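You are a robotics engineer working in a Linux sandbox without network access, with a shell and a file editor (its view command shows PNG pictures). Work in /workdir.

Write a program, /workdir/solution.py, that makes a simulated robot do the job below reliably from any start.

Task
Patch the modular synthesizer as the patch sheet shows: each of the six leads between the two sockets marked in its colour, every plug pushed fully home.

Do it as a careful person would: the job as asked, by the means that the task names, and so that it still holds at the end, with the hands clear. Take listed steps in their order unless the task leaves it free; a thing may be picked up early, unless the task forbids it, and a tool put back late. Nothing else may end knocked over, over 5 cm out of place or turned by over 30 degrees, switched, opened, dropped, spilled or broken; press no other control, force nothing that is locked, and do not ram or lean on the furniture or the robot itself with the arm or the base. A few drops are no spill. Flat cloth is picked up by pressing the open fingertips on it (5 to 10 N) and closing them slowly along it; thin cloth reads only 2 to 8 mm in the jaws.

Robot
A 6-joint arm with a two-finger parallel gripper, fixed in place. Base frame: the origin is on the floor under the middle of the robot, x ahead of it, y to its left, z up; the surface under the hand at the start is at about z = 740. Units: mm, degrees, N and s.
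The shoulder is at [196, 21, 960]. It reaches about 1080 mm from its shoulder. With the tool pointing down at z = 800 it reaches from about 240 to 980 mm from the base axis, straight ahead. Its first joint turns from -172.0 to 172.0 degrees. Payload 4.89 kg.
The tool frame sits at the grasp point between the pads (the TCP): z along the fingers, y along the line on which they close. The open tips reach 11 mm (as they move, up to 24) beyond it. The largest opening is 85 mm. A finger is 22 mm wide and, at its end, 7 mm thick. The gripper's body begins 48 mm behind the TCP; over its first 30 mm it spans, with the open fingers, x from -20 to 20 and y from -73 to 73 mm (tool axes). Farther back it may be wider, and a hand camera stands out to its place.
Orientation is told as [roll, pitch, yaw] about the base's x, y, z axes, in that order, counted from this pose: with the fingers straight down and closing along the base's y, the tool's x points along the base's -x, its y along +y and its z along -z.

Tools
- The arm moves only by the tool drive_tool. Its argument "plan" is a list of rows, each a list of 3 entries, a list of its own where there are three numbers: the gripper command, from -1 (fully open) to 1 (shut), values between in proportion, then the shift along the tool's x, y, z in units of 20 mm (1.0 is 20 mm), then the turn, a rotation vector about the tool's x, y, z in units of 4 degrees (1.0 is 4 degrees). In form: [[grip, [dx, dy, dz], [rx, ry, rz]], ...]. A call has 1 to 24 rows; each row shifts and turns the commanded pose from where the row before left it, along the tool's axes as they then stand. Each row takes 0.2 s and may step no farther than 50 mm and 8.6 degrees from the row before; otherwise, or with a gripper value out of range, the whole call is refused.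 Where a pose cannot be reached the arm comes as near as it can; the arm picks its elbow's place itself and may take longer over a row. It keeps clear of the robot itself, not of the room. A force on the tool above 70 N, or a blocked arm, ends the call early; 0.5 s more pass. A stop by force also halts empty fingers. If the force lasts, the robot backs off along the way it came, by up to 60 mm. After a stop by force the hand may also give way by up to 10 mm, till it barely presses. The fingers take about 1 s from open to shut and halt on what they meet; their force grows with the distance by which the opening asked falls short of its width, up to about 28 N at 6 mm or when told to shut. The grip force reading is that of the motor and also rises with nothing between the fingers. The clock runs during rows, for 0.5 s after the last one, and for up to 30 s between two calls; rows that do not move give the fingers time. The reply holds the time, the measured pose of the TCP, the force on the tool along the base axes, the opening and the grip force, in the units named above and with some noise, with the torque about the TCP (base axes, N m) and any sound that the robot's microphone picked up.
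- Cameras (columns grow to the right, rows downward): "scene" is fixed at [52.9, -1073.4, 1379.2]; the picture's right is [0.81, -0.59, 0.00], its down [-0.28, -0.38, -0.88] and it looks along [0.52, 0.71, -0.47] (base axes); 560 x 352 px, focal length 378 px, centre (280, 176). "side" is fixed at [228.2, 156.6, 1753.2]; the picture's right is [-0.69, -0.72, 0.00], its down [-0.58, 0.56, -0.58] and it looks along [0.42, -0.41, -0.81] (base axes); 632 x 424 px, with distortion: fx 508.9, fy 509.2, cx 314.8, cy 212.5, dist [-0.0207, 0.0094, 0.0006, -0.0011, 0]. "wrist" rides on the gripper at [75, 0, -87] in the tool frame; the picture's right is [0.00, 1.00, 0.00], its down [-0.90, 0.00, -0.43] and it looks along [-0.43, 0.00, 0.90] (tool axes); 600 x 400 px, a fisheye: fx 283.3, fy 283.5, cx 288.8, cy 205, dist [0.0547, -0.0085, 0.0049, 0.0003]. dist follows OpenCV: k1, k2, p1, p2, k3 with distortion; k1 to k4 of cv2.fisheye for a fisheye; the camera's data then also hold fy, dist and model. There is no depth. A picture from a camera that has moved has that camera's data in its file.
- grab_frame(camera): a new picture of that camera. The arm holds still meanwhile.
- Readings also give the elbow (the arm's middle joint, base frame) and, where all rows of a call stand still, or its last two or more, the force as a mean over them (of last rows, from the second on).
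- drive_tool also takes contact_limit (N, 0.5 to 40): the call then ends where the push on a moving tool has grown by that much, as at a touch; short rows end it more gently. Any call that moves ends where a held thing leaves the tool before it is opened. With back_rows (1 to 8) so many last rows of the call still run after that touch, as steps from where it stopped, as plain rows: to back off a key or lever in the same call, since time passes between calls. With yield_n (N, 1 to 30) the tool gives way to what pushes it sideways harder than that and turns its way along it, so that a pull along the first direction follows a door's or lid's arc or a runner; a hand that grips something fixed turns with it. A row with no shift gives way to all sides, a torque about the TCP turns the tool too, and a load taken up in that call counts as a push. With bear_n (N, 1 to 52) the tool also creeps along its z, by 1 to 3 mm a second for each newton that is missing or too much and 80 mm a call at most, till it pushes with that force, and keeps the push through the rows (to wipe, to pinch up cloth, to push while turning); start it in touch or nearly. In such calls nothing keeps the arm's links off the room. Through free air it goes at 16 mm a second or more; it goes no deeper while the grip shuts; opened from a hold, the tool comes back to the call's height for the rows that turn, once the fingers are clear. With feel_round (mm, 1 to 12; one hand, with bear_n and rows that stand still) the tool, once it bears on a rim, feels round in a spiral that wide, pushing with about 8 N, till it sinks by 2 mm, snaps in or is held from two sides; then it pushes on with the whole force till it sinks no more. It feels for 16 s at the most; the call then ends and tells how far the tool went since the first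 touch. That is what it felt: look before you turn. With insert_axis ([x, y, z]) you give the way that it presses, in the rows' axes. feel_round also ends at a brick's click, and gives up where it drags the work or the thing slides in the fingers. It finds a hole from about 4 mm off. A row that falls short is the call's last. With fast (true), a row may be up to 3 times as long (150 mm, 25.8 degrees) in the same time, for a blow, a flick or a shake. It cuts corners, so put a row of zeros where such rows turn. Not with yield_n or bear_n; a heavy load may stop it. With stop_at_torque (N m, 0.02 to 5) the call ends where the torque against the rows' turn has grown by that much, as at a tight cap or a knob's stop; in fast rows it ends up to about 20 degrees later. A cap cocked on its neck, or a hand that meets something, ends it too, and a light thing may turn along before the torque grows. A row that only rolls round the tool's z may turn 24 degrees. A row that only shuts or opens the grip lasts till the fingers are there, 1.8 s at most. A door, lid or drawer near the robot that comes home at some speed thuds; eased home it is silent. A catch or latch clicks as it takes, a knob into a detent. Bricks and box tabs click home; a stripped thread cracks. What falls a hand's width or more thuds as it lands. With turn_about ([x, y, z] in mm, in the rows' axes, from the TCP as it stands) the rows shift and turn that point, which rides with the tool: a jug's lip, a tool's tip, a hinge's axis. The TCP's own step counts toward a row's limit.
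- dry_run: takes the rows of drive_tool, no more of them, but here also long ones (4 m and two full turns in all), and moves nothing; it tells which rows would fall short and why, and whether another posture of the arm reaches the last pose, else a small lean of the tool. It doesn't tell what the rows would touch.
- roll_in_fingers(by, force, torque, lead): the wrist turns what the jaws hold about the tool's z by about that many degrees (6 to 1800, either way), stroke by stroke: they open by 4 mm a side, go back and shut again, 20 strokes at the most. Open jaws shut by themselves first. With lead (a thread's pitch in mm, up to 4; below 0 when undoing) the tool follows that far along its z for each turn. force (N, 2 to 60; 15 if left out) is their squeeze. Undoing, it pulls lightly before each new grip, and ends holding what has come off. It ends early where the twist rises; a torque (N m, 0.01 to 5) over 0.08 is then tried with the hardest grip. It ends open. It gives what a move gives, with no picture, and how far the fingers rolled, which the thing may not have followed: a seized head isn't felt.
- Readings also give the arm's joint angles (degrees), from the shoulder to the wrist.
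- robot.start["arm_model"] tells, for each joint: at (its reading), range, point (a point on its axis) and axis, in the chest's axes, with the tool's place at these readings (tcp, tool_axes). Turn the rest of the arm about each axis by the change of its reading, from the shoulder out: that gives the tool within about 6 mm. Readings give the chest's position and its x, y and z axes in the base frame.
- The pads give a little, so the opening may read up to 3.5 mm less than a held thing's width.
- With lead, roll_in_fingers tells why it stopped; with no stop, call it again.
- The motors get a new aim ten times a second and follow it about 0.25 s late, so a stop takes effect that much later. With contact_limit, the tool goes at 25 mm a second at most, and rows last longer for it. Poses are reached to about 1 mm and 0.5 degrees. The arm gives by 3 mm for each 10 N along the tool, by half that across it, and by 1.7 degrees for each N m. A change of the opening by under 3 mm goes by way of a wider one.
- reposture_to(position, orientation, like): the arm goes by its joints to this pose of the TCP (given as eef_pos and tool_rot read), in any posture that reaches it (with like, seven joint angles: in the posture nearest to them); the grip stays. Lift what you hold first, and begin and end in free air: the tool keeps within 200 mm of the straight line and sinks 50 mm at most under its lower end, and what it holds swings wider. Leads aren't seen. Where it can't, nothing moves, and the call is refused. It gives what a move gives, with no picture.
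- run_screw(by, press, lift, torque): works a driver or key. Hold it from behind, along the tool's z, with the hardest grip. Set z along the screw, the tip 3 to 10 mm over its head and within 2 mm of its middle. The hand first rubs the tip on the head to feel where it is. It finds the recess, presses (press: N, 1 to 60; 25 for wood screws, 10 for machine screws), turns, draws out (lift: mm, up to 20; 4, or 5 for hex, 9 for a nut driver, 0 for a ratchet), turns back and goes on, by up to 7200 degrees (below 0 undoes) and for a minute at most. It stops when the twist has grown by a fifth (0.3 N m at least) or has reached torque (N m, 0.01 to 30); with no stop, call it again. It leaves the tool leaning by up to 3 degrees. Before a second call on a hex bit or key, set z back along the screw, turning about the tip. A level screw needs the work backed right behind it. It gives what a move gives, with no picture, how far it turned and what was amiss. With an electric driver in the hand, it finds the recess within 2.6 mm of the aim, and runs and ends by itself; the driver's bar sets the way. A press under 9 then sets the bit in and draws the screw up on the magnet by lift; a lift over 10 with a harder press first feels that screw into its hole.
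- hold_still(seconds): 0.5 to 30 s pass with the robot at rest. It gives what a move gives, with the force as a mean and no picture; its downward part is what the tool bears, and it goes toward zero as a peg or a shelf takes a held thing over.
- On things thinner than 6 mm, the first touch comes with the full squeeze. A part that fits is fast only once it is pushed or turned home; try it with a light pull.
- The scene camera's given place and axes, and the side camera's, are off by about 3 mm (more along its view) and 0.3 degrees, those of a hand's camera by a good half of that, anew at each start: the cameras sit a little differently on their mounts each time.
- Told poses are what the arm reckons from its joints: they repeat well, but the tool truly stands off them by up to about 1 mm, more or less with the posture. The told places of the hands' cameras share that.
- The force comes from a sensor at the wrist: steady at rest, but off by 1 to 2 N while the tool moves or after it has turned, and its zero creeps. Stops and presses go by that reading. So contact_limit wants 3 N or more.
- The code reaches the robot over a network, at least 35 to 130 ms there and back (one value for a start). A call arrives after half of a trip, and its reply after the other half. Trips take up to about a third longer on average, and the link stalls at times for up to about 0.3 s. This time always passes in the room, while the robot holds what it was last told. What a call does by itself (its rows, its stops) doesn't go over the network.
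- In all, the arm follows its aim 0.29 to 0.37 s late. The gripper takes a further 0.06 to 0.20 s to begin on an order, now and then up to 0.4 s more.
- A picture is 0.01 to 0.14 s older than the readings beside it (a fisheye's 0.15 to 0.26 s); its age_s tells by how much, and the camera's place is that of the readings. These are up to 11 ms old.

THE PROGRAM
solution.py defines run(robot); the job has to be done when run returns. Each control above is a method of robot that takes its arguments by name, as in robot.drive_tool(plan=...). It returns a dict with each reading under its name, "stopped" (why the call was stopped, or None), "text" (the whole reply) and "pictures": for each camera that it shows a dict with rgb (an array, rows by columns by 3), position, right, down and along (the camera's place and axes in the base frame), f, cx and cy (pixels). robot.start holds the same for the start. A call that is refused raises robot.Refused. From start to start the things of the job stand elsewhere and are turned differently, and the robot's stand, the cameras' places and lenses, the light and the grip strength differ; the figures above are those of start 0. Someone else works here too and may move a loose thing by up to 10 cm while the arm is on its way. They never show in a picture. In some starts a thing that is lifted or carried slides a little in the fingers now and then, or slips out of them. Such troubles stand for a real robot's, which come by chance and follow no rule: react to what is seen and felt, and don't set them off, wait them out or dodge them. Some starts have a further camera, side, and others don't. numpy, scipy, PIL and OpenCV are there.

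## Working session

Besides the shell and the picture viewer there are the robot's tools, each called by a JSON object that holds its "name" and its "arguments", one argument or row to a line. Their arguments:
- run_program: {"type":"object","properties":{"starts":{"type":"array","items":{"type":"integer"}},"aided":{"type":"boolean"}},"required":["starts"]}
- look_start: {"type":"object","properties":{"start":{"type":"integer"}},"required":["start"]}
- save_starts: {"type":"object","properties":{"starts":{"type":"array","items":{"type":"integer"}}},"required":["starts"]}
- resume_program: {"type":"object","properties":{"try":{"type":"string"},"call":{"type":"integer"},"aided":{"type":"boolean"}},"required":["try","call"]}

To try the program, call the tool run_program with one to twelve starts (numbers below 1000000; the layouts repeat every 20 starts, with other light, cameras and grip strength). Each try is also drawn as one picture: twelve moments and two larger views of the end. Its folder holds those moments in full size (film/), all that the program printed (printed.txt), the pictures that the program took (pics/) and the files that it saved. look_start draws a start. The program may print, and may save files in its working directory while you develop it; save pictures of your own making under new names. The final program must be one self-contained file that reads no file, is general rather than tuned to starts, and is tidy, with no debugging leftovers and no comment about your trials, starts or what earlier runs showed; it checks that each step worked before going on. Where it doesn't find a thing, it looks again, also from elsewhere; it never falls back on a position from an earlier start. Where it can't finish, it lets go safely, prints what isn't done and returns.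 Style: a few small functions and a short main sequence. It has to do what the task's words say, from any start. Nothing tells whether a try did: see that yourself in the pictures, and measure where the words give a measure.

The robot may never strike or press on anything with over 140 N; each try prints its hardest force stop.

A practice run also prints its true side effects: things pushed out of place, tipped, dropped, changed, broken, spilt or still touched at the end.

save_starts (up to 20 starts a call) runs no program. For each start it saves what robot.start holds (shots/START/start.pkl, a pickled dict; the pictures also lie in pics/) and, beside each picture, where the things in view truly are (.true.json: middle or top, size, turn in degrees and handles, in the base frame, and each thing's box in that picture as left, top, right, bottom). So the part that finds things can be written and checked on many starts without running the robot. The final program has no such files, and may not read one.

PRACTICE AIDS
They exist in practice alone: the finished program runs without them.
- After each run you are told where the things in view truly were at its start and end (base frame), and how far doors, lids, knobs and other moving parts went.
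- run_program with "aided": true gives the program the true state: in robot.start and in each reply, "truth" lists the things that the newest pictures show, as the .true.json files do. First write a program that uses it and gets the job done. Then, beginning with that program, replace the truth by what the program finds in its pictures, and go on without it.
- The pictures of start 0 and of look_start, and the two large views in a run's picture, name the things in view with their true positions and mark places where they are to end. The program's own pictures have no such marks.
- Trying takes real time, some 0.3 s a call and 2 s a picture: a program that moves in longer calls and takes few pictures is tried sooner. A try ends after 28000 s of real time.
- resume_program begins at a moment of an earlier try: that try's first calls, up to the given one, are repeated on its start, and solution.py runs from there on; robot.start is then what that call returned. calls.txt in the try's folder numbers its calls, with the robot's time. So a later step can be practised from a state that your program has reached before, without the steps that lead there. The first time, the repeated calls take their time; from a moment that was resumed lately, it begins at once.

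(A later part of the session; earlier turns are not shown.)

{"name": "run_program", "arguments": {
  "starts": [8,1,13],
  "aided": true
}}

```text
start 8: the program ran to its end; ended at 1170 s after 382 calls; force stops 0; side effects: none; picture: runs/013_start8/film.png
truly, at the start (base frame, mm): red patch lead middle [829.0, -431.0, 749.0]; red plug middle [949.0, -468.0, 746.0], turned -118.0 degrees; red plug middle [930.0, -503.0, 746.0], turned -118.0 degrees; blue patch lead middle [858.0, -34.0, 743.0]; blue plug middle [957.0, 43.0, 746.0], turned -59.0 degrees; blue plug middle [978.0, 8.0, 746.0], turned -59.0 degrees; yellow patch lead middle [686.0, 156.0, 743.0]; yellow plug middle [810.0, 179.0, 746.0], turned -88.0 degrees; yellow plug middle [811.0, 139.0, 746.0], turned -88.0 degrees; green patch lead middle [717.0, -435.0, 743.0]; green plug middle [837.0, -399.0, 746.0], turned -83.0 degrees; green plug middle [843.0, -439.0, 746.0], turned -83.0 degrees; white patch lead middle [720.0, 30.0, 743.0]; white plug middle [840.0, 71.0, 746.0], turned -80.0 degrees; white plug middle [846.0, 31.0, 746.0], turned -80.0 degrees; orange patch lead middle [668.0, -607.0, 743.0]
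truly, at the end (base frame, mm): red patch lead middle [680.0, -128.0, 809.0]; red plug middle [762.0, -103.0, 862.0], turned -91.0 degrees; red plug middle [761.0, -159.0, 862.0], turned -91.0 degrees; blue patch lead middle [668.0, -181.0, 777.0]; blue plug middle [759.0, -270.0, 788.0], turned -92.0 degrees; blue plug middle [762.0, -103.0, 825.0], turned -90.0 degrees; yellow patch lead middle [652.0, -186.0, 787.0]; yellow plug middle [760.0, -214.0, 825.0], turned -91.0 degrees; yellow plug middle [761.0, -159.0, 825.0], turned -91.0 degrees; green patch lead middle [662.0, -231.0, 816.0]; green plug middle [760.0, -215.0, 862.0], turned 89.0 degrees; green plug middle [759.0, -270.0, 862.0], turned -91.0 degrees; white patch lead middle [656.0, -303.0, 802.0]; white plug middle [759.0, -271.0, 825.0], turned 89.0 degrees; white plug middle [758.0, -326.0, 862.0], turned -91.0 degrees; orange patch lead middle [656.0, -277.0, 778.0]
All six leads are patched. (1 troubles)

start 1: the program ran to its end; ended at 1046 s after 331 calls; force stops 0; side effects: none; picture: runs/013_start1/film.png
truly, at the start (base frame, mm): red patch lead middle [878.0, -373.0, 743.0]; red plug middle [990.0, -315.0, 746.0], turned -71.0 degrees; red plug middle [1003.0, -352.0, 746.0], turned -71.0 degrees; blue patch lead middle [798.0, 98.0, 743.0]; blue plug middle [924.0, 117.0, 746.0], turned -91.0 degrees; yellow patch lead middle [656.0, 245.0, 743.0]; yellow plug middle [779.0, 274.0, 746.0], turned -86.0 degrees; yellow plug middle [782.0, 234.0, 746.0], turned -86.0 degrees; green patch lead middle [729.0, -336.0, 743.0]; green plug middle [850.0, -300.0, 746.0], turned -82.0 degrees; green plug middle [855.0, -340.0, 746.0], turned -82.0 degrees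; white patch lead middle [917.0, 137.0, 743.0]; white plug middle [1022.0, 175.0, 746.0], turned -58.0 degrees; white plug middle [1043.0, 142.0, 746.0], turned -58.0 degrees; orange patch lead middle [763.0, -456.0, 743.0]; orange plug middle [889.0, -460.0, 746.0], turned -101.0 degrees
truly, at the end (base frame, mm): red patch lead middle [687.0, -33.0, 812.0]; red plug middle [782.0, 1.0, 862.0], turned -87.0 degrees; red plug middle [784.0, -55.0, 862.0], turned -87.0 degrees; blue patch lead middle [686.0, -79.0, 781.0]; blue plug middle [789.0, -167.0, 788.0], turned 92.0 degrees; yellow patch lead middle [673.0, -90.0, 794.0]; yellow plug middle [787.0, -111.0, 825.0], turned -88.0 degrees; yellow plug middle [784.0, -55.0, 825.0], turned -87.0 degrees; green patch lead middle [691.0, -132.0, 817.0]; green plug middle [787.0, -111.0, 862.0], turned 93.0 degrees; green plug middle [789.0, -167.0, 862.0], turned -88.0 degrees; white patch lead middle [696.0, -224.0, 802.0]; white plug middle [789.0, -167.0, 825.0], turned 93.0 degrees; white plug middle [792.0, -223.0, 862.0], turned 93.0 degrees; orange patch lead middle [686.0, -179.0, 776.0]; orange plug middle [792.0, -223.0, 825.0], turned -88.0 degrees
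All six leads are patched. (1 troubles)

start 13: the program ran to its end; ended at 997 s after 320 calls; force stops 0; side effects: none; picture: runs/013_start13/film.png
truly, at the start (base frame, mm): red patch lead middle [290.0, -748.0, 743.0]; red plug middle [386.0, -829.0, 746.0], turned -139.0 degrees; red plug middle [356.0, -855.0, 746.0], turned -139.0 degrees; blue patch lead middle [610.0, -427.0, 743.0]; blue plug middle [714.0, -499.0, 746.0], turned -131.0 degrees; blue plug middle [689.0, -525.0, 746.0], turned -133.0 degrees; yellow patch lead middle [697.0, -212.0, 743.0]; yellow plug middle [786.0, -301.0, 746.0], turned -144.0 degrees; yellow plug middle [753.0, -325.0, 746.0], turned -144.0 degrees; green patch lead middle [326.0, -693.0, 743.0]; green plug middle [428.0, -767.0, 746.0], turned -135.0 degrees; green plug middle [400.0, -795.0, 746.0], turned -135.0 degrees; white patch lead middle [725.0, -446.0, 743.0]; white plug middle [841.0, -500.0, 746.0], turned -124.0 degrees; white plug middle [815.0, -530.0, 746.0], turned -121.0 degrees; orange patch lead middle [255.0, -908.0, 743.0]
truly, at the end (base frame, mm): red patch lead middle [470.0, -445.0, 815.0]; red plug middle [567.0, -489.0, 862.0], turned -135.0 degrees; red plug middle [527.0, -528.0, 862.0], turned 44.0 degrees; blue patch lead middle [446.0, -477.0, 778.0]; blue plug middle [447.0, -605.0, 788.0], turned -136.0 degrees; blue plug middle [567.0, -489.0, 825.0], turned -135.0 degrees; yellow patch lead middle [431.0, -471.0, 786.0]; yellow plug middle [487.0, -566.0, 825.0], turned -136.0 degrees; yellow plug middle [527.0, -528.0, 825.0], turned -136.0 degrees; green patch lead middle [404.0, -508.0, 818.0]; green plug middle [487.0, -567.0, 862.0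], turned 44.0 degrees; green plug middle [447.0, -606.0, 862.0], turned -136.0 degrees; white patch lead middle [341.0, -568.0, 810.0]; white plug middle [447.0, -606.0, 825.0], turned -136.0 degrees; white plug middle [407.0, -645.0, 862.0], turned 44.0 degrees; orange patch lead middle [369.0, -536.0, 777.0]
All six leads are patched. (1 troubles)
```

```bash
cd /workdir; ls; ls tries 2>/dev/null | tail; cat dev/lg.sh; wc dev/core.py; cat dev/dbg.py
```

```text
dev
pics
runs
shots
solution.py
start0
tmp
#!/bin/bash
# lg.sh run from to
awk -F'[[ ]' -v a=${2:-0} -v b=${3:-9999} '$2>=a && $2<=b' /workdir/runs/$1/log.txt | sed -e 's/; the commanded pose[^[)]*//' -e 's/the force on the tool changed by as much as was asked/TOUCH/' -e 's/stopped in //' -e 's/\/0.0,0.0//g' -e 's/°//g' -e 's/, /,/g' -e 's/ [0-9]*s\]/]/' | cut -c1-150
  834  4531 36945 dev/core.py


# ======== debug tail
import pickle, time
def _h(P): return round(float(np.degrees(np.arctan2(P[1,0],P[0,0]))))
def _p(P): return f'({P[0,3]:.0f},{P[1,3]:.0f},{_h(P)}°)'
_LOG = open('log.txt','w')
def LOG(*a): builtins.print(f'[{SPY.n} {SPY.last["t"]:.0f}s]', *a, file=_LOG, flush=True)
class Spy:
    def __init__(s, robot):
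        s.r = robot; s.start = robot.start; s.Refused = robot.Refused; s.n = 0; s.arm = None; s.last = robot.start; s.frame = {}
    def drive_tool(s, **k):
        s.n += 1; s.last = r = s.r.drive_tool(**k)
        extra = [l for l in r['text'].split('\n') if l.split(':')[0] not in r or l.startswith('heard')]
        if r['stopped'] or extra and extra != ['heard: snap']: LOG('   ', [e[:140] for e in extra], r['stopped'], r['wrist_force'], s.arm.pose[:3,3].round().tolist())
        return r
    def grab_frame(s, **k):
        s.n += 1; r = s.r.grab_frame(**k); s.frame = r
        p = {a: b for a, b in r['pictures'][k['camera']].items()}
        pickle.dump(dict(pic=p, truth=r.get('truth'), bench=s.arm.bench, mount=s.arm.mount, cast=s.arm.cast, reply={a: b for a, b in s.last.items() if a not in ('pictures', 'truth')}), open(f'v{s.n:03d}.pkl', 'wb'))
        return r
    def __getattr__(s, name):
        f = getattr(s.r, name)
        def g(**k):
            s.n += 1; return f(**k)
        return g
def _true(arm, colour, near):
    T = [carry(np.linalg.inv(arm.bench), t['centre']) for t in SPY.frame.get('truth') or [] if t['name'] == colour + ' plug']
    return min(T, key=lambda t: np.linalg.norm(t - near)) if T else None
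def DEBUG(what, *a):
    if what == 'aim':
        arm, colour, chart, best = a
        chart.scores = []; F = chart.find(colour, PLUG_PATTERN, 0.7, 15)[:3]
        LOG('aim', colour, f'from ({arm.goal[0,3]:.0f},{arm.goal[1,3]:.0f},{arm.goal[2,3]:.0f})', ' '.join(f'{_p(P)}{s:.2f}' for P, s in zip(F, chart.scores)), '->', best and _p(best[1] @ hand((0,0,0))) + (' CABLE' if best.plug is None else '' if best.for_plugging else ' TURN') + f' c{best.cost:.0f}')
    elif what == 'held':
        arm, colour, plug, contrast = a
        E = GRASP @ np.linalg.inv(arm.pose) @ plug; c = carry(plug, (-8, 0, 0)); t = _true(arm, colour, c)
        LOG('held', colour, 'tip', (carry(E, (30, 0, 0)) - (30, 0, 0)).round(1).tolist(), f'pitch {np.degrees(E[2,0]):.1f} contrast {contrast:.2f} open', arm.reply['opening'], '' if t is None else (t - c).round(1).tolist())
    elif what == 'push':
        arm, home = a
        LOG('  push', (arm.pose - home)[:3, 3].round(1).tolist(), (arm.bench[:3,:3].T @ arm.reply['wrist_force']).round().tolist(), arm.heard.strip()[:30])
    else: LOG(what, *a)
_Arm, _run = Arm, run
class Arm(_Arm):
    def __init__(s, robot):
        robot.arm = s; _Arm.__init__(s, robot)
def run(robot):
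    global SPY
    SPY = Spy(robot)
    try: _run(SPY)
    except Trouble as t: print('TROUBLE', t)
    T = [carry(np.linalg.inv(SPY.arm.bench), t['centre']) for t in SPY.frame.get('truth') or [] if t['name'].endswith(' plug')]
    LOG('END', [round(float(t[0]), 1) for t in T], 'cpu', round(time.process_time()))
import builtins
_N = [0]
def print(*a):
    LOG('PRINT', *a); _N[0] += 1
    if ' lead: ' not in a[0]: builtins.print(*a, f'({_N[0] - 1} troubles)')
    elif _N[0] > 9: raise Trouble('debug: too many troubles')
```

```bash
cd /workdir; sed -n 1,420p dev/core.py
```

```text
"""Patch the modular synthesizer as its patch sheet shows.

Work is planned in the bench frame: origin on the table under the middle of the
panel, x into the panel, y to the left, z up.  Units are mm, degrees and N.
"""
from collections import namedtuple
from itertools import combinations, permutations, product

import cv2
import numpy as np
from scipy.optimize import differential_evolution, least_squares, minimize
from scipy.spatial import ConvexHull
from scipy.spatial.transform import Rotation

SOCKETS = np.array([[0, 112 - 56 * col, 122 - 37 * row]
                    for row in range(3) for col in range(5)], float)
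HUES = {"red": (2, 9), "orange": (26, 9), "yellow": (51, 9), "green": (130, 25), "blue": (224, 15)}


class Trouble(Exception):
    """A step did not work."""


# ---------------------------------------------------------------- geometry

def frame(position=(0, 0, 0), heading=0, pitch=0):
    """A pose whose x axis has this heading and rises by this pitch."""
    pose = np.eye(4)
    pose[:3, :3] = Rotation.from_euler("yz", [-pitch, heading], degrees=True).as_matrix()
    pose[:3, 3] = position
    return pose


def hand(position, heading=0, tilt=0):
    """A tool pose with the fingers down, tilted forward along the heading."""
    return frame(position, heading, tilt) @ np.diag([-1.0, 1, -1, 1])


def screw(values):
    """The pose of a shift and a rotation vector."""
    pose = frame(values[:3])
    pose[:3, :3] = Rotation.from_rotvec(values[3:], degrees=True).as_matrix()
    return pose


def carry(pose, points):
    return np.asarray(points, float) @ pose[:3, :3].T + pose[:3, 3]


def shifted(pose, x=0, y=0, z=0):
    return frame((x, y, z)) @ pose


def lattice(origin, down, right, rows, cols):
    """Points origin + row * down + col * right."""
    return (np.asarray(origin, float) + np.multiply.outer(rows, down)[:, None]
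            + np.multiply.outer(cols, right)[None])


def unit(vectors):
    return vectors / np.linalg.norm(vectors, axis=-1, keepdims=True)


def ramp(values, none, full):
    return np.clip((values - none) / (full - none), 0, 1)


class View:
    """A picture of the hand's fisheye camera, with the camera's pose."""

    def __init__(self, picture, cast):
        self.rgb = np.float32(picture["rgb"] / cast)
        self.focal = np.array([picture["f"], picture["fy"]])
        self.centre = np.array([picture["cx"], picture["cy"]])
        self.lens = np.r_[picture["dist"][::-1], 1]
        self.told = frame(picture["position"])
        self.told[:3, :3] = np.transpose([picture[k] for k in ("right", "down", "along")])
        self.pose = self.told

    def project(self, points):
        local = carry(np.linalg.inv(self.pose), points)
        radius = np.hypot(local[..., :1], local[..., 1:2]) + 1e-9
        angle = np.arctan2(radius, local[..., 2:])
        bent = angle * np.polyval(self.lens, angle ** 2)
        return self.centre + self.focal * local[..., :2] * bent / radius

    def sample(self, image, points):
        pixels = self.project(points).astype(np.float32)
        return cv2.remap(image, pixels, None, cv2.INTER_LINEAR)

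    def tints(self, on_dark=False):
        """For each lead's colour, how much each pixel shows it, on the table or on dark ground."""
        def sharp(strength, weakest):
            return ramp(strength / cv2.dilate(strength, np.ones((5, 5))).clip(weakest), 0.3, 0.75)

        rgb = cv2.GaussianBlur(self.rgb, (0, 0), 0.7)
        hue, saturation, value = cv2.split(cv2.cvtColor(rgb, cv2.COLOR_RGB2HSV))
        level = np.median(value[:len(value) // 2])
        if on_dark:
            vivid, pale = value * saturation / level, value * (1 - saturation) / level
        else:
            ground = np.where(value > 0.55 * level, value, level).clip(1, 255).astype(np.uint8)
            vivid = sharp(saturation * value / (value + 15), 0.45)
            pale = sharp(value / cv2.medianBlur(ground, 61) - 1, 0.3) * ramp(saturation, 0.25, 0.15)
        return {"white": pale, **{colour: vivid * ramp(abs((hue - middle + 180) % 360 - 180), width + 7, width)
                                  for colour, (middle, width) in HUES.items()}}


# --------------------------------------------------------------------- arm

class Arm:
    """Moves the tool and takes pictures, in the bench frame once that is known."""

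    def __init__(self, robot):
        self.robot, self.reply = robot, robot.start
        self.bench, self.mount, self.cast = np.eye(4), np.eye(4), np.ones(3)
        self.goal, self.width, self.heard = self.pose, 85, ""
        self.first_survey = None   # the view against which the panel's place is checked
        self.berth = None          # where the thing in the hand can be put down

    @property
    def pose(self):
        pose = frame(self.reply["eef_pos"])
        pose[:3, :3] = Rotation.from_euler("xyz", self.reply["tool_rot"], degrees=True).as_matrix()
        return np.linalg.inv(self.bench) @ pose @ hand((0, 0, 0))

    def move(self, *poses, step=45, rest=0, **options):
        """Go through the poses in straight lines; tell whether the way was free."""
        rows, grip = [], 1 - self.width / 42.5
        for pose in poses:
            change = np.linalg.inv(self.goal) @ pose
            turn = Rotation.from_matrix(change[:3, :3]).as_rotvec(degrees=True)
            count = int(max(np.linalg.norm(change[:3, 3]) / step, np.linalg.norm(turn) / 8)) + 1
            for i in range(count):
                shift = Rotation.from_rotvec(-turn * i / count, degrees=True).apply(change[:3, 3])
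                rows.append([grip, (shift / count / 20).tolist(), (turn / count / 4).tolist()])
            self.goal = pose
        rows += [[grip, [0, 0, 0], [0, 0, 0]]] * rest
        for first in range(0, len(rows), 24):
            self.reply = self.robot.drive_tool(plan=rows[first:first + 24], **options)
            self.heard += self.reply["text"].partition("heard")[2]
            if self.reply["stopped"]:
                self.goal = self.pose
                return False
        if rest > 1:
            self.goal = self.pose
        return True

    def go(self, *poses, **options):
        if not self.move(*poses, **options):
            raise Trouble(f"the arm was stopped ({self.reply['stopped']})")

    def grip(self, width):
        self.width = width
        self.move(rest=1)
        return self.reply["opening"]

    def look(self):
        view = View(self.robot.grab_frame(camera="wrist")["pictures"]["wrist"], self.cast)
        view.pose = np.linalg.inv(self.bench) @ view.told @ self.mount
        return view

    def set_bench(self, bench):
        self.goal = np.linalg.inv(bench) @ self.bench @ self.goal
        self.bench = bench


# ------------------------------------------------------------------- panel

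def guess_panel(view, table):
    """The pose at which the grid of sockets best covers bright spots on dark ground."""
    grey = cv2.GaussianBlur(view.rgb.min(2), (0, 0), 1.3) / np.median(view.rgb)
    ground = cv2.morphologyEx(grey, cv2.MORPH_OPEN, np.ones((13, 13)))
    spots = np.minimum(grey - ground, 0.35) * (ground < 0.65)
    steps = np.arange(-1000, 1000, 3.0)
    eye = view.pose[:3, 3]
    columns = sum(view.sample(spots, lattice((*eye[:2], table + z), (1, 0, 0), (0, 1, 0), steps, steps))
                  for z in SOCKETS[::5, 2])
    cells = np.argwhere(columns > 0.4 * columns.max())
    best = -np.inf, None
    for heading in range(0, 360, 2):
        ahead, left = frame(heading=heading)[:2, :2].T

        def at(y):
            index = np.rint(cells + left * y / 3).astype(int).clip(0, len(steps) - 1)
            return columns[index[:, 0], index[:, 1]]

        marks = np.array([at(y) - (at(y - 17) + at(y + 17)) / 2 for y in SOCKETS[:5, 1]])
        score = (marks.mean(0) + marks.min(0)) * (steps[cells] @ ahead > 0)
        if score.max() > best[0]:
            best = score.max(), frame((*eye[:2] + steps[cells[score.argmax()]], table), heading)
    return best[1]


def find_rings(view, reach):
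    """The sockets whose rings show within reach of their places, and their pixels."""
    steps = np.arange(-10, 10.1, 0.5)
    radius = np.hypot(*np.meshgrid(steps, steps))
    blur = max(1.0, np.linalg.norm(view.pose[:3, 3]) / 200)
    ring = cv2.GaussianBlur(np.float32((radius > 3.7) & (radius < 8)), (0, 0), blur)
    steps = np.arange(-10 - reach, 10.1 + reach, 0.5)
    sockets, places = [], []
    for socket in SOCKETS:
        patch = view.sample(view.rgb, lattice(socket, (0, 0, 1), (0, 1, 0), steps, steps))
        match = cv2.matchTemplate(patch.mean(2), ring, cv2.TM_CCOEFF_NORMED)
        _, score, _, (i, j) = cv2.minMaxLoc(match)
        if score > 0.85 and 0 < min(i, j) and max(i, j) < 4 * reach:
            y, z = [k + (a - c) / (a - 2 * b + c) / 2
                    for k, (a, b, c) in ((i, match[j, i - 1:i + 2]), (j, match[j - 1:j + 2, i]))]
            sockets.append(socket)
            places.append(socket + (0, y / 2 - reach, z / 2 - reach))
    return np.reshape(sockets, (-1, 3)), view.project(np.reshape(places, (-1, 3)))


def fit_bench(arm, sightings):
    """Fit the bench frame and the camera's seat on its mount to all rings seen."""
    def poses(x):
        return arm.bench @ frame(x[:3], x[3]), screw(x[4:])

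    def misfit(x):
        bench, mount = poses(x)
        errors = [x[4:7] / 4, x[7:] * 2.5]
        for view, sockets, pixels in sightings:
            view.pose = np.linalg.inv(bench) @ view.told @ mount
            errors.append((view.project(sockets) - pixels).ravel())
        return np.concatenate(errors)

    bench, arm.mount = poses(least_squares(misfit, np.zeros(10), loss="soft_l1").x)
    arm.set_bench(bench)


def locate_panel(arm):
    """Look round for the panel, then measure it from several sides."""
    bearing = np.degrees(np.arctan2(arm.goal[1, 3], arm.goal[0, 3]))
    for turn in (0, 25, -25, 60, -60):
        arm.move(frame(heading=bearing + turn) @ hand((500, 0, 1080), 0, 42), rest=3)
        view = arm.look()
        bench = guess_panel(view, 740)
        view.pose = np.linalg.inv(bench) @ view.told
        sightings = [(view, *find_rings(view, 10))]
        if len(sightings[0][1]) >= 9:
            break
    else:
        raise Trouble("the synthesizer's panel was not found")
    arm.set_bench(bench)
    fit_bench(arm, sightings)
    for pose in (hand((-90, 0, 260), 0, 8), hand((-80, -80, 150), 25, 35),
                 hand((-60, 0, 130), 0, 50), hand((-80, 80, 150), -25, 35)):
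        arm.move(pose, rest=3)
        view = arm.look()
        sightings.append((view, *find_rings(view, 10)))
        fit_bench(arm, sightings)
    view = sightings[1][0]
    table = lattice((-160, -150, 0), (5, 0, 0), (0, 5, 0), range(25), range(60))
    grey = np.median(view.sample(view.rgb, table), (0, 1))
    arm.cast = grey / grey.mean()


def panel_face(view, shift=(0, 0, 0), step=1.5, half_width=135):
    """The detail on the panel's face, if the panel has moved by this shift (x, y, turn)."""
    face = lattice((0, 0, 0), (0, 0, 1), (0, 1, 0), np.arange(25, 200, step), np.arange(-half_width, half_width, step))
    patch = view.sample(view.rgb, carry(frame((*shift[:2], 0), shift[2]), face))
    patch = cv2.GaussianBlur(np.log(patch.clip(10, 3 * np.median(patch) + 10)), (0, 0), 1)
    return patch - cv2.blur(patch, (9, 9))


def panel_shift(view, first):
    """How far the panel has moved over the table since the first view."""
    def unlikeness(shift):
        return -cv2.matchTemplate(panel_face(view, shift), fine, cv2.TM_CCOEFF_NORMED).item()

    def slide(x, turn):
        match = cv2.matchTemplate(panel_face(view, (x, 0, turn), 3, 255), coarse, cv2.TM_CCOEFF_NORMED)
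        return match.max(), *carry(frame((x, 0, 0), turn), (0, 3 * match.argmax() - 120, 0))[:2], turn

    fine, coarse = panel_face(first), panel_face(first, step=3)
    rough = max(slide(x, turn) for x in range(-108, 109, 6) for turn in range(-27, 28, 3))[1:]
    fits = [minimize(unlikeness, start, method="Nelder-Mead", tol=0.02,
                     options={"initial_simplex": start + 2 * np.eye(4, 3)}) for start in ((0, 0, 0), rough)]
    best = min(fits, key=lambda fit: fit.fun)
    DEBUG("shift", np.round(best.x, 1), round(float(-best.fun), 2))
    if best.fun > -0.25:
        raise Trouble("the panel is no longer in sight")
    return frame((*best.x[:2], 0), best.x[2])


# ------------------------------------------------------------------- sheet

MARKS = carry(frame((84.5, 0, 355.7), 0, -20), 1.056 * (SOCKETS - SOCKETS.mean(0)))


def read_marks(view):
    """The two sockets of each colour whose marks stand out on the sheet."""
    patch = {}
    for colour, tint in view.tints(on_dark=True).items():
        discs = cv2.morphologyEx(tint, cv2.MORPH_OPEN, np.ones((7, 7)))
        scores = view.sample(cv2.dilate(discs, np.ones((5, 5))), MARKS[None])[0]
        first, second, third = np.argsort(-scores)[:3]
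        if scores[third] < 0.75 * scores[second]:
            patch[colour] = {int(first), int(second)}
    return patch


def read_sheet(arm):
    for x, y in ((-110, 0), (-80, 30), (-80, -30)):
        arm.move(hand((x, y, 470), 0, 50), rest=3)
        patch = read_marks(arm.look())
        if len(set().union(*patch.values())) == 12:
            return patch
    raise Trouble("the patch sheet could not be read")


def is_above(socket, other):
    return socket < other and socket % 5 == other % 5


def working_order(patch):
    """The colours in an order that fills each column from below, as the hand comes from above."""
    def awkwardness(order):
        sockets = [socket for colour in order for socket in patch[colour]]
        covered = sum(is_above(*pair) for pair in combinations(sockets, 2))
        return covered, [SOCKETS[list(patch[colour]), 2].sum() for colour in order]

    return min(permutations(sorted(patch)), key=awkwardness)


# ------------------------------------------------------------------- table

SYNTHESIZER = np.array([[(0, -152, 0), (200, 152, 204)], [(-48, -122, 40), (0, 122, 168)],
                        [(28, -210, 200), (190, 210, 350)], [(80, -210, 350), (190, 210, 495)]])
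OPEN_GRIPPER = np.array([[(-20, 38, -60), (14, 75, 13)], [(-20, -75, -60), (14, -38, 13)],
                         [(-20, -75, -70), (22, 75, -42)]])
CORNER = -410 - 600j
TABLE = lattice((CORNER.real, CORNER.imag, 5), (1, 0, 0), (0, 1, 0), range(760), range(1200))


class Chart:
    """The table as one view shows it, in cells of 1 mm.  A place on it is x + iy."""

    def __init__(self, view, tool):
        seen = np.ones(view.rgb.shape[:2], np.float32)
        grid = np.array(list(product(np.linspace(0, 1, 5), repeat=3)))
        for pose, boxes in ((np.eye(4), SYNTHESIZER), (tool, OPEN_GRIPPER)):
            for low, high in boxes:
                pixels = view.project(carry(pose, low + grid * (high - low)))
                cv2.fillConvexPoly(seen, cv2.convexHull(np.int32(pixels.round())), 0)
        tints = view.tints()
        layers = view.sample(np.dstack(list(tints.values())) * seen[..., None], TABLE)
        self.things = layers.sum(2).clip(0, 1)
        bulky = cv2.morphologyEx(np.uint8(self.things > 0.4), cv2.MORPH_OPEN, np.ones((15, 15)))
        _, labels, stats, _ = cv2.connectedComponentsWithStats(bulky)
        free = np.uint8(abs(TABLE[..., 1]) < 490)
        for label in 1 + np.flatnonzero(stats[1:, cv2.CC_STAT_AREA] > 3000):
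            cv2.fillConvexPoly(free, cv2.convexHull(cv2.findNonZero(np.uint8(labels == label))), 0)
        self.room = cv2.distanceTransform(free, cv2.DIST_L2, 5).clip(0, 1000)
        x, y, z = (view.pose[:3, 3] - TABLE).T
        self.near = free * (np.hypot(x, 1.6 * y) < 1.45 * z).T
        self.hidden = 1 - view.sample(seen, TABLE)
        self.leads = dict(zip(tints, cv2.split(layers)))

    @staticmethod
    def at(layer, places):
        cells = np.rint(places - CORNER)
        return layer[cells.real.astype(int).clip(0, layer.shape[0] - 1),
                     cells.imag.astype(int).clip(0, layer.shape[1] - 1)]

    def probe(self, layer, places, ways, ahead, aside):
        """The layer's mean at these distances ahead of the places and to both sides of them."""
        offsets = np.add.outer(ahead, np.outer(aside, (1j, -1j))).ravel()
        return sum(self.at(layer, places + ways * offset) for offset in offsets) / len(offsets)

    def find(self, colour, pattern, least, spacing):
        """Poses on the table at which the colour shows this pattern, the best first."""
        sure, maybe = self.leads[colour], self.leads[colour] + self.hidden
        places = CORNER + np.argwhere((sure * self.near)[::2, ::2] > 0.4) @ (2, 2j)
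        headings = np.arange(-180, 180, 4)
        ways = np.exp(1j * np.radians(headings))
        scores = sum(weight * self.probe(sure if weight > 0 else maybe, places[:, None], ways, ahead, aside)
                     for weight, ahead, aside in pattern)
        found = []
        while scores.max(initial=0) > least:
            i, j = np.unravel_index(scores.argmax(), scores.shape)
            found.append(frame((places[i].real, places[i].imag, 0), headings[j]))
            self.scores = getattr(self, "scores", []) + [scores[i, j]]  # DEBUG
            scores[abs(places - places[i]) < spacing] = 0
        return found

    def crowding(self, colour, pose, radius, opening):
        """A cost for what lies on a lead of this radius, under the fingers beside it, and round about."""
        place, way, edge = complex(*pose[:2, 3]), complex(*pose[:2, 0]), radius + 3.5
        over = self.probe(self.things - self.leads[colour], place, way, range(-20, 9, 2), (0, 3))
        beside = self.probe(self.things, place, way, range(-14, 9, 3), np.linspace(edge, opening / 2 + 6, 5))
        about = self.probe(self.things, place, way, range(-48, 49, 4), (edge + 1, edge + 4))
        return 200 * max(over, 0) + 60 * beside + 15 * about


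# Patterns are (weight, distances ahead, distances aside), from a barrel's middle or a cable.
PLUG_PATTERN = [(0.6, range(-14, 15, 4), [4.5]), (0.3, range(-12, 13, 6), [0]), (0.1, range(-50, -19, 6), [1]),
                (-0.6, (21, 25, 31, 39), (2, 4.5, 7, 11)), (-0.2, (50, 56), (0, 3, 7)),
                (-0.2, range(-12, 13, 8), [10]), (-0.2, range(-36, -23, 4), [6.5])]
CABLE_PATTERN = [(1, range(-9, 10, 3), [0]), (-1, (-8, 0, 8), [6])]


def rim(x, radius):
    angles = np.linspace(0, 2 * np.pi, 16, endpoint=False)
    return np.c_[np.full(16, x), radius * np.cos(angles), radius * np.sin(angles)]


# A plug's frame sits where the pin leaves the barrel, with x along the pin.
BARREL, SLEEVE = np.r_[rim(0, 6.5), rim(-32, 6.5)], np.r_[rim(-18, 6.1), rim(-46, 3.1)]
GRASP = hand((-29.8, 0, 19.6), 0, 35)


def fit_plug(view, colour, guess, spread):
    """The plug's pose within spread of the guess whose outline shows best, and the contrast there."""
    def pose(x):
        return guess @ frame((-16, 0, 0)) @ screw(x * spread) @ frame((16, 0, 0))

    def outside(x, pixels):
        hulls = [ConvexHull(view.project(carry(pose(x), part))).equations for part in (BARREL, SLEEVE)]
```

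```bash
cd /workdir; sed -n 421,1000p dev/core.py
```

```text
        return np.min([(np.float32(hull) @ pixels).max(0) for hull in hulls], 0)

    def contrast(x):
        distance = outside(x, pixels)
        edge = distance * np.exp(-np.minimum(distance ** 2, 50) / 3)
        inner, outer = (-edge).clip(1e-9), edge.clip(1e-9)
        return values @ (inner / inner.sum() - outer / outer.sum())

    tint = view.tints(on_dark=True)[colour]
    rows, cols = np.indices(tint.shape).reshape(2, -1)
    pixels = np.float32([cols, rows, np.ones_like(rows)])
    near = outside(np.zeros(6), pixels) < 22
    pixels, values = pixels[:, near], tint.ravel()[near]
    values = values / max(np.percentile(values, 90), 0.5)
    best = differential_evolution(lambda x: 0.05 * x @ x - contrast(x), [(-1, 1)] * 6, x0=np.zeros(6),
                                  popsize=6, maxiter=40, tol=0.001, polish=False, seed=0).x
    return pose(best), contrast(best)


# --------------------------------------------------------------- clearance

def chain(start, end, radius, count):
    """Spheres (x, y, z, radius) in a row."""
    centres = np.linspace(start, end, count, axis=-2)
    return np.concatenate([centres, np.full_like(centres[..., :1], radius)], -1)


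FINGER = np.concatenate([chain((x, *start), (x, *end), 8, 4) for x in (-5, 5) for start, end in
                         (((15, 16), (22, -8)), ((39, -14), (59, -54)), ((59, -54), (32, -68)))])
HAND = np.concatenate([FINGER, FINGER * (1, -1, 1, 1), chain((0, 0, -85), (0, 0, -262), 42, 7),
                       chain((80, -8, -97), (80, 8, -97), 22, 2), [(-35, 0, -100, 24)]])


def arm_spheres(arm, poses):
    """Spheres that cover the hand, wrist and forearm at these tool poses, and which are in reach."""
    joints = np.array(arm.robot.start["arm_model"]["point"]) + arm.robot.start["chest position"]
    shoulder = carry(np.linalg.inv(arm.bench), joints[0])
    along = poses[:, :3, 2]
    wrist = poses[:, :3, 3] - 242 * along
    x, y, _ = (wrist - shoulder).T
    swing = np.arctan2(y, x) - np.arcsin(134 / np.maximum(np.hypot(x, y), 134))
    left = np.stack([-np.sin(swing), np.cos(swing), 0 * swing], 1)
    out = unit(np.cross(along, left))
    knee = wrist - 100 * out
    end = knee - 127 * left
    span = np.linalg.norm(end - shoulder, axis=1, keepdims=True)
    back = unit(shoulder - end)
    bend = np.arccos(np.clip((392 ** 2 + span ** 2 - 425 ** 2) / (2 * 392 * span), -1, 1))
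    elbow = end + 392 * (back * np.cos(bend) + np.cross(left, back) * np.sin(bend))
    gripper = np.tile(HAND, (len(poses), 1, 1))
    gripper[..., :3] = np.einsum("nij,sj->nsi", poses[:, :3, :3], HAND[:, :3]) + poses[:, None, :3, 3]
    spheres = np.concatenate([gripper, chain(wrist, knee - 15 * out, 44, 5),
                              chain(knee, end - 35 * left, 44, 6), chain(end, elbow, 44, 10)], 1)
    unwound = ((poses[:, :3, 0] * out).sum(1) < 0.95) & (poses[:, 1, 1] > -0.87)
    return spheres, (np.hypot(x, y) > 260) & (span[:, 0] < 805) & unwound


def clearance(arm, chart, poses):
    """The arm's least distance from the synthesizer and bulky things; none if out of reach."""
    spheres, reachable = arm_spheres(arm, np.array(poses))
    centres, radii = spheres[..., :3], spheres[..., 3]
    gaps = [np.linalg.norm(centres - centres.clip(low, high), axis=-1) for low, high in SYNTHESIZER]
    gaps.append(np.hypot(chart.at(chart.room, centres @ (1, 1j, 0)), (centres[..., 2] - 120).clip(0)))
    return (np.min(gaps, 0) - radii).min() if reachable.all() else -np.inf


# -------------------------------------------------------------- picking up

Hold = namedtuple("Hold", "cost grasp opening plug for_plugging")


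class Lead:
    """What is known of one lead."""

    def __init__(self, colour, sockets):
        self.colour, self.sockets, self.plugged = colour, sockets, set()
        self.side = 1        # it is laid out to the left (1) or to the right (-1)
        self.landings = []   # headings along which it has been laid out
        self.misses = []     # places at which it could not be taken

    def next_socket(self, side):
        return max(self.sockets - self.plugged, key=lambda socket: (side * SOCKETS[socket, 1], socket))


def aloof(pose):
    """The nearest pose in the free space before the panel."""
    return shifted(pose, min(0, -120 - pose[0, 3]), 0, max(0, 190 - pose[2, 3]))


def travel(arm, pose, **options):
    """Go to a pose; if it is far, facing ahead through the free space before the panel."""
    way = [aloof(arm.goal), aloof(pose)]
    if pose[:3, 1] @ arm.goal[:3, 1] < -0.5 or pose[1, 1] + arm.goal[1, 1] < 0 > pose[0, 1] * arm.goal[0, 1]:
        way.insert(1, hand((way[0] + way[1])[:3, 3] / 2, 0, 20))
    elif np.linalg.norm(pose[:2, 3] - arm.goal[:2, 3]) < 80:
        way = []
    arm.go(*way, pose, **options)


def survey(arm):
    """Follow the panel if it has moved, and chart the table before it."""
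    arm.width = 85
    for _ in range(4):
        travel(arm, hand((-160, 0, 320)), rest=3)
        view = arm.look()
        arm.first_survey = arm.first_survey or view
        shift = panel_shift(view, arm.first_survey)
        if abs(carry(shift, SOCKETS) - SOCKETS).max() < 1.2:
            return Chart(view, arm.pose)
        arm.set_bench(arm.bench @ shift)
    raise Trouble("the panel does not keep its place")


def hover(grasp):
    """The pose from which the hand comes down to a grasp: above it and away from the sheet."""
    x, y = grasp[:2, 3]
    return shifted(grasp, 0, np.sign(y) * np.clip(290 - abs(y), 0, 50) * ramp(x, -60, 0), 135)


def is_over(arm, grasp):
    change = np.linalg.inv(arm.goal) @ hover(grasp)
    return np.linalg.norm(change[:3, 3]) < 25 and np.trace(change) > 3.85


def plugging_holds(chart, colour, middle):
    """Holds on a plug with which it can be plugged in."""
    for skew in (0, 10, -10, 20, -20):
        turned, opening = middle @ frame((0, 0, 6.5), skew), 18 + abs(skew) / 2
        cost = chart.crowding(colour, turned, 6.5, opening) + abs(skew) / 10 + abs(middle[1, 3]) / 100
        yield Hold(cost, turned @ frame((16, 0, 0)) @ GRASP, opening, middle @ frame((16, 0, 6.5)), True)


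def lifting_holds(chart, colour, spot, to_plug):
    """Holds on a plug, or on cable this far from one, by which the lead can be laid elsewhere."""
    radius, plug = (2, None) if to_plug else (6.5, spot @ frame((16, 0, 6.5)))
    for heading, skew in product((0, 180), (0, 22, -22, 45, -45)):
        turned, opening = spot @ frame(heading=heading + skew), 18 + abs(skew) * (0.35 if to_plug else 0.7)
        cost = 20 + chart.crowding(colour, turned, radius, opening) + abs(skew) / 15 + to_plug / 30
        for tilt in (0, 15, 30, 45):
            grasp = turned @ hand((-11 + tilt / 4, 0, 0), 0, tilt) @ frame((-11, 0, -24))
            yield Hold(cost + tilt / 40 - turned[0, 0] / 2, grasp, opening, plug, False)


def holds(chart, lead):
    """All holds on a lead; it is only laid elsewhere while both plugs are loose."""
    plugs = chart.find(lead.colour, PLUG_PATTERN, 0.73, 15)[:2 - len(lead.plugged)]
    for middle in plugs:
        yield from plugging_holds(chart, lead.colour, middle)
    for spot in [] if lead.plugged else plugs + chart.find(lead.colour, CABLE_PATTERN, 0.5, 12):
        to_plug = min((np.linalg.norm((spot - middle)[:3, 3]) for middle in plugs), default=200)
        if not 0 < to_plug < 45:
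            yield from lifting_holds(chart, lead.colour, spot, to_plug)


def choose_hold(arm, chart, lead, loyalty):
    """The best hold that the arm gets at, favouring those right under the hand."""
    def misses(hold):
        return sum(np.linalg.norm(hold.grasp[:2, 3] - place) < 18 for place in lead.misses)

    def accessible(grasp):
        return clearance(arm, chart, [grasp, *np.linspace(shifted(grasp, z=20), hover(grasp), 4)]) > 6

    options = [hold for hold in holds(chart, lead) if hold.cost < 50 and misses(hold) < 2]
    options.sort(key=lambda hold: hold.cost + 8 * misses(hold) - loyalty * is_over(arm, hold.grasp))
    return next((hold for hold in options if accessible(hold.grasp)), None)


def aim(arm, lead):
    """Hover over the best hold in sight, and return it as seen from there."""
    wanted = None
    for loyalty in (3, 3, 6, 12, 24):
        view = arm.look()
        chart = Chart(view, arm.pose)
        hold = choose_hold(arm, chart, lead, loyalty)
        DEBUG("aim", arm, lead.colour, chart, hold)
        if hold is None:
            break
        wanted = hold
        if not is_over(arm, hold.grasp):
            travel(arm, hover(hold.grasp), rest=2)
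        elif hold.plug is None:
            return hold
        else:
            plug, contrast = fit_plug(view, lead.colour, hold.plug @ frame((-3, 0, 0)), (12, 4, 0, 0, 0, 8))
            if contrast > 0.26:
                return hold._replace(grasp=plug @ np.linalg.inv(hold.plug) @ hold.grasp)
            DEBUG("faint", round(contrast, 2))
            lead.misses.append(hold.grasp[:2, 3])
    if wanted:
        lead.misses.append(wanted.grasp[:2, 3])


def search(arm, lead, chart):
    """Look over the table for a hold on a lead, first on the side where the chart shows it."""
    side = 1 if (chart.leads[lead.colour] * chart.near * TABLE[..., 1]).sum() > 0 else -1
    for x, y, z in ((-120, 270, 320), (-160, 0, 320), (-120, -270, 320), (-20, 330, 280), (-20, -330, 280)):
        travel(arm, hand((x, y * side, z)), rest=2)
        hold = aim(arm, lead)
        if hold:
            return hold


def take(arm, lead, hold):
    """Come down to the table, shut the fingers on the lead and raise it."""
    arm.width = hold.opening
    arm.go(shifted(hold.grasp, z=20), step=25)
    arm.move(shifted(hold.grasp, z=-0.5), step=4, contact_limit=8)
    arm.berth = hold.grasp
    lead.misses.append(hold.grasp[:2, 3])
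    thickness, short = arm.grip(0), (arm.pose - hold.grasp)[2, 3]
    DEBUG("took", thickness, short.round(1), arm.reply["wrist_force"][2])
    if not (1 < thickness < 9 if hold.plug is None else 11.5 < thickness < 13.8 and short < 4.8):
        raise Trouble("the fingers missed the lead")
    draw(arm, shifted(hold.grasp, z=20), hover(hold.grasp))


def draw(arm, *poses):
    """Carry a lead so gently that the arm stops if it is caught somewhere."""
    if not arm.move(*poses, contact_limit=6):
        raise Trouble("the lead was caught or slipped away")


def free_hand(arm):
    """Put down what the hand holds, and open it."""
    if arm.width > 0:
        return
    place = arm.berth
    if arm.reply["opening"] > 2 and np.linalg.norm((arm.goal - place)[:3, 3]) > 25:
        way = [hover(place)] if arm.goal[2, 3] > hover(place)[2, 3] else []
        arm.move(*way, shifted(place, z=20), shifted(place, z=3), contact_limit=6)
    arm.grip(max(22, arm.reply["opening"] + 6))
    if arm.goal[2, 3] < 130:
        arm.move(shifted(arm.goal, z=20), hover(arm.goal), step=25)


# ------------------------------------------------------------- plugging in

def before(socket, side):
    """The pose before the panel from which a plug goes to its socket."""
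    return frame((-56, np.clip(SOCKETS[socket, 1] + 28 * side, -84, 84), 168)) @ GRASP


def spare_place(side):
    return hand((-230, -40 * side, 28), -80 * side, 35)


def choose_landing(arm, lead, chart):
    """The heading along which a lead's hanging end finds most room, and the pose in which it touches down."""
    litter = chart.things + chart.hidden - chart.leads[lead.colour]
    options = []
    for side, angle in product((1, -1), range(70, 151, 10)):
        y = before(lead.next_socket(side), side)[1, 3]
        line = frame((-150, y, 0), side * angle)
        touch = hand(carry(line, (280, 0, 390)) + (60, 0, 0), 0, 20)
        cost = 100 * chart.probe(litter, complex(-150, y), complex(*line[:2, 0]), range(110, 250, 4), range(2, 50, 4))
        cost += abs(angle - 110) / 20 - side * y / 60 + sum(4 * ramp(abs(side * angle - old), 40, 0) for old in lead.landings)
        blocked = clearance(arm, chart, [touch, shifted(touch, z=110), line @ frame((180, 0, 6.5)) @ GRASP]) < 15
        options.append((blocked, cost, side * angle, touch))
    return min(options)[2:]


def lay_out(arm, lead, chart):
    """Lift a loose lead till it hangs clear of the others, and set its far plug down on free table."""
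    heading, touch = choose_landing(arm, lead, chart)
    DEBUG("landing", heading)
    x, y, _ = aloof(arm.goal)[:3, 3]
    draw(arm, hand((x, y, 300), 0, 20), hand((-130, np.clip(y, -250, 250), 500), 0, 20))
    lead.side, lead.misses = np.sign(heading), []
    lead.landings.append(heading)
    arm.berth = spare_place(lead.side)
    arm.go(hand((-130, touch[1, 3], 500), 0, 20), shifted(touch, z=110), step=25, rest=8)
    arm.go(touch, step=15)


def line_up(arm, lead, socket):
    """See how the plug sits in the fingers; return the tool's pose with the plug home."""
    arm.go(before(socket, lead.side), step=15, rest=2)
    plug, contrast = fit_plug(arm.look(), lead.colour, arm.pose @ np.linalg.inv(GRASP), (0, 3, 8, 0, 20, 2))
    DEBUG("held", arm, lead.colour, plug, contrast)
    if contrast < 0.24 or abs(plug[2, 0]) > 0.2 or not 11.5 < arm.reply["opening"] < 13.8:
        raise Trouble("the plug sits badly in the fingers")
    return frame(SOCKETS[socket]) @ np.linalg.inv(plug) @ arm.pose


def push_home(arm, home):
    """Push the held plug on till it snaps, and let go of it; tell whether it snapped."""
    arm.heard = ""
    for beyond in (5, 7, 9, 11):
        free = arm.move(shifted(home, beyond), step=4, contact_limit=25)
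        DEBUG("push", arm, home)
        if "snap" in arm.heard or not free:
            break
    arm.move(arm.pose)
    arm.grip(26)
    return "snap" in arm.heard


def insert(arm, lead, socket):
    """Put the held plug into the socket; where it does not snap home, take it farther back and push again."""
    for lift in (0, 0, 1.5, -1.5):
        home = shifted(line_up(arm, lead, socket), z=lift)
        arm.go(shifted(home, -56, 0, 168 - SOCKETS[socket, 2]), shifted(home, -42), step=25)
        if arm.move(shifted(home, -22), step=1.7, contact_limit=7):
            break
        arm.go(shifted(home, -56), step=15)
    else:
        raise Trouble("the pin did not find its socket")
    snapped = push_home(arm, home)
    if not snapped:
        arm.go(shifted(arm.goal, -7), step=4)
        arm.grip(0)
        snapped = push_home(arm, home)
    if snapped:
        lead.plugged.add(socket)
    arm.go(arm.goal @ frame((0, 0, -60)), step=20)
    if not snapped:
        unplug(arm, lead, socket)
        raise Trouble("the plug did not snap home")


def unplug(arm, lead, socket):
    grasp = frame(SOCKETS[socket]) @ GRASP
    arm.width = 26
    travel(arm, grasp @ frame((0, 0, -100)))
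    arm.go(grasp @ frame((0, 0, -25)), step=25)
    arm.move(grasp, contact_limit=8)
    arm.grip(0)
    arm.berth = spare_place(lead.side)
    lead.plugged.discard(socket)
    arm.go(shifted(grasp, -45), step=5)
    arm.go(shifted(grasp, -60), shifted(grasp, -60, 0, 168 - SOCKETS[socket, 2]), step=25)


def advance(arm, lead):
    """Take the next step with a lead: plug in one end, or lay it where that can be done."""
    chart = survey(arm)
    hold = search(arm, lead, chart)
    if hold:
        take(arm, lead, hold)
    elif lead.plugged:
        unplug(arm, lead, *lead.plugged)
    else:
        raise Trouble("no hold on the lead was found")
    if lead.plugged:
        draw(arm, aloof(arm.goal), before(lead.next_socket(lead.side), lead.side))
    else:
        lay_out(arm, lead, chart)
    if hold is None or hold.for_plugging:
        insert(arm, lead, lead.next_socket(lead.side))


def patch_lead(arm, lead):
    for _ in range(10):
        if lead.plugged == lead.sockets:
            return
        try:
            advance(arm, lead)
        except Trouble as trouble:
            print(f"{lead.colour} lead: {trouble}")
        free_hand(arm)


# ---------------------------------------------------------------- checking

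def inspect(arm, leads):
    """Look along the panel; return the sockets at whose face no view shows the right plug."""
    faulty = set().union(*(lead.sockets for lead in leads))
    survey(arm)
    for y in (84, 0, -84):
        travel(arm, hand((-50, y, 210), 0, 10), rest=2)
        view = arm.look()
        tints = view.tints(on_dark=True)
        for lead in leads:
            shown = view.sample(cv2.erode(tints[lead.colour], np.ones((5, 5))), SOCKETS[None] - (3, 0, 0))[0]
            faulty -= {socket for socket in lead.plugged if shown[socket] > np.median(shown) + 0.2}
        DEBUG("unseen", faulty)
    return faulty


def clear_sockets(arm, leads, faulty):
    """Take out the plugs in and above the faulty sockets, so that these can be patched anew."""
    for lead in reversed(leads):
        for socket in sorted(lead.plugged):
            if any(socket == other or is_above(socket, other) for other in faulty):
                unplug(arm, lead, socket)
                free_hand(arm)


def patch_all(arm, leads):
    faulty = set()
    for _ in range(3):
        clear_sockets(arm, leads, faulty)
        for lead in leads:
            patch_lead(arm, lead)
        faulty = inspect(arm, leads)
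        if not faulty:
            return
    raise Trouble("some plugs are not home")


def run(robot):
    arm, leads = Arm(robot), []
    try:
        locate_panel(arm)
        patch = read_sheet(arm)
        leads = [Lead(colour, patch[colour]) for colour in working_order(patch)]
        patch_all(arm, leads)
        print("All six leads are patched.")
    except (Trouble, robot.Refused) as trouble:
        left = [lead.colour for lead in leads if lead.plugged != lead.sockets] if leads else "all"
        print(f"Not done: {trouble}. Leads left to patch: {left}")
        free_hand(arm)
    if leads:
        arm.move(hand((-250, arm.goal[1, 3], 300), 0, 10))
```

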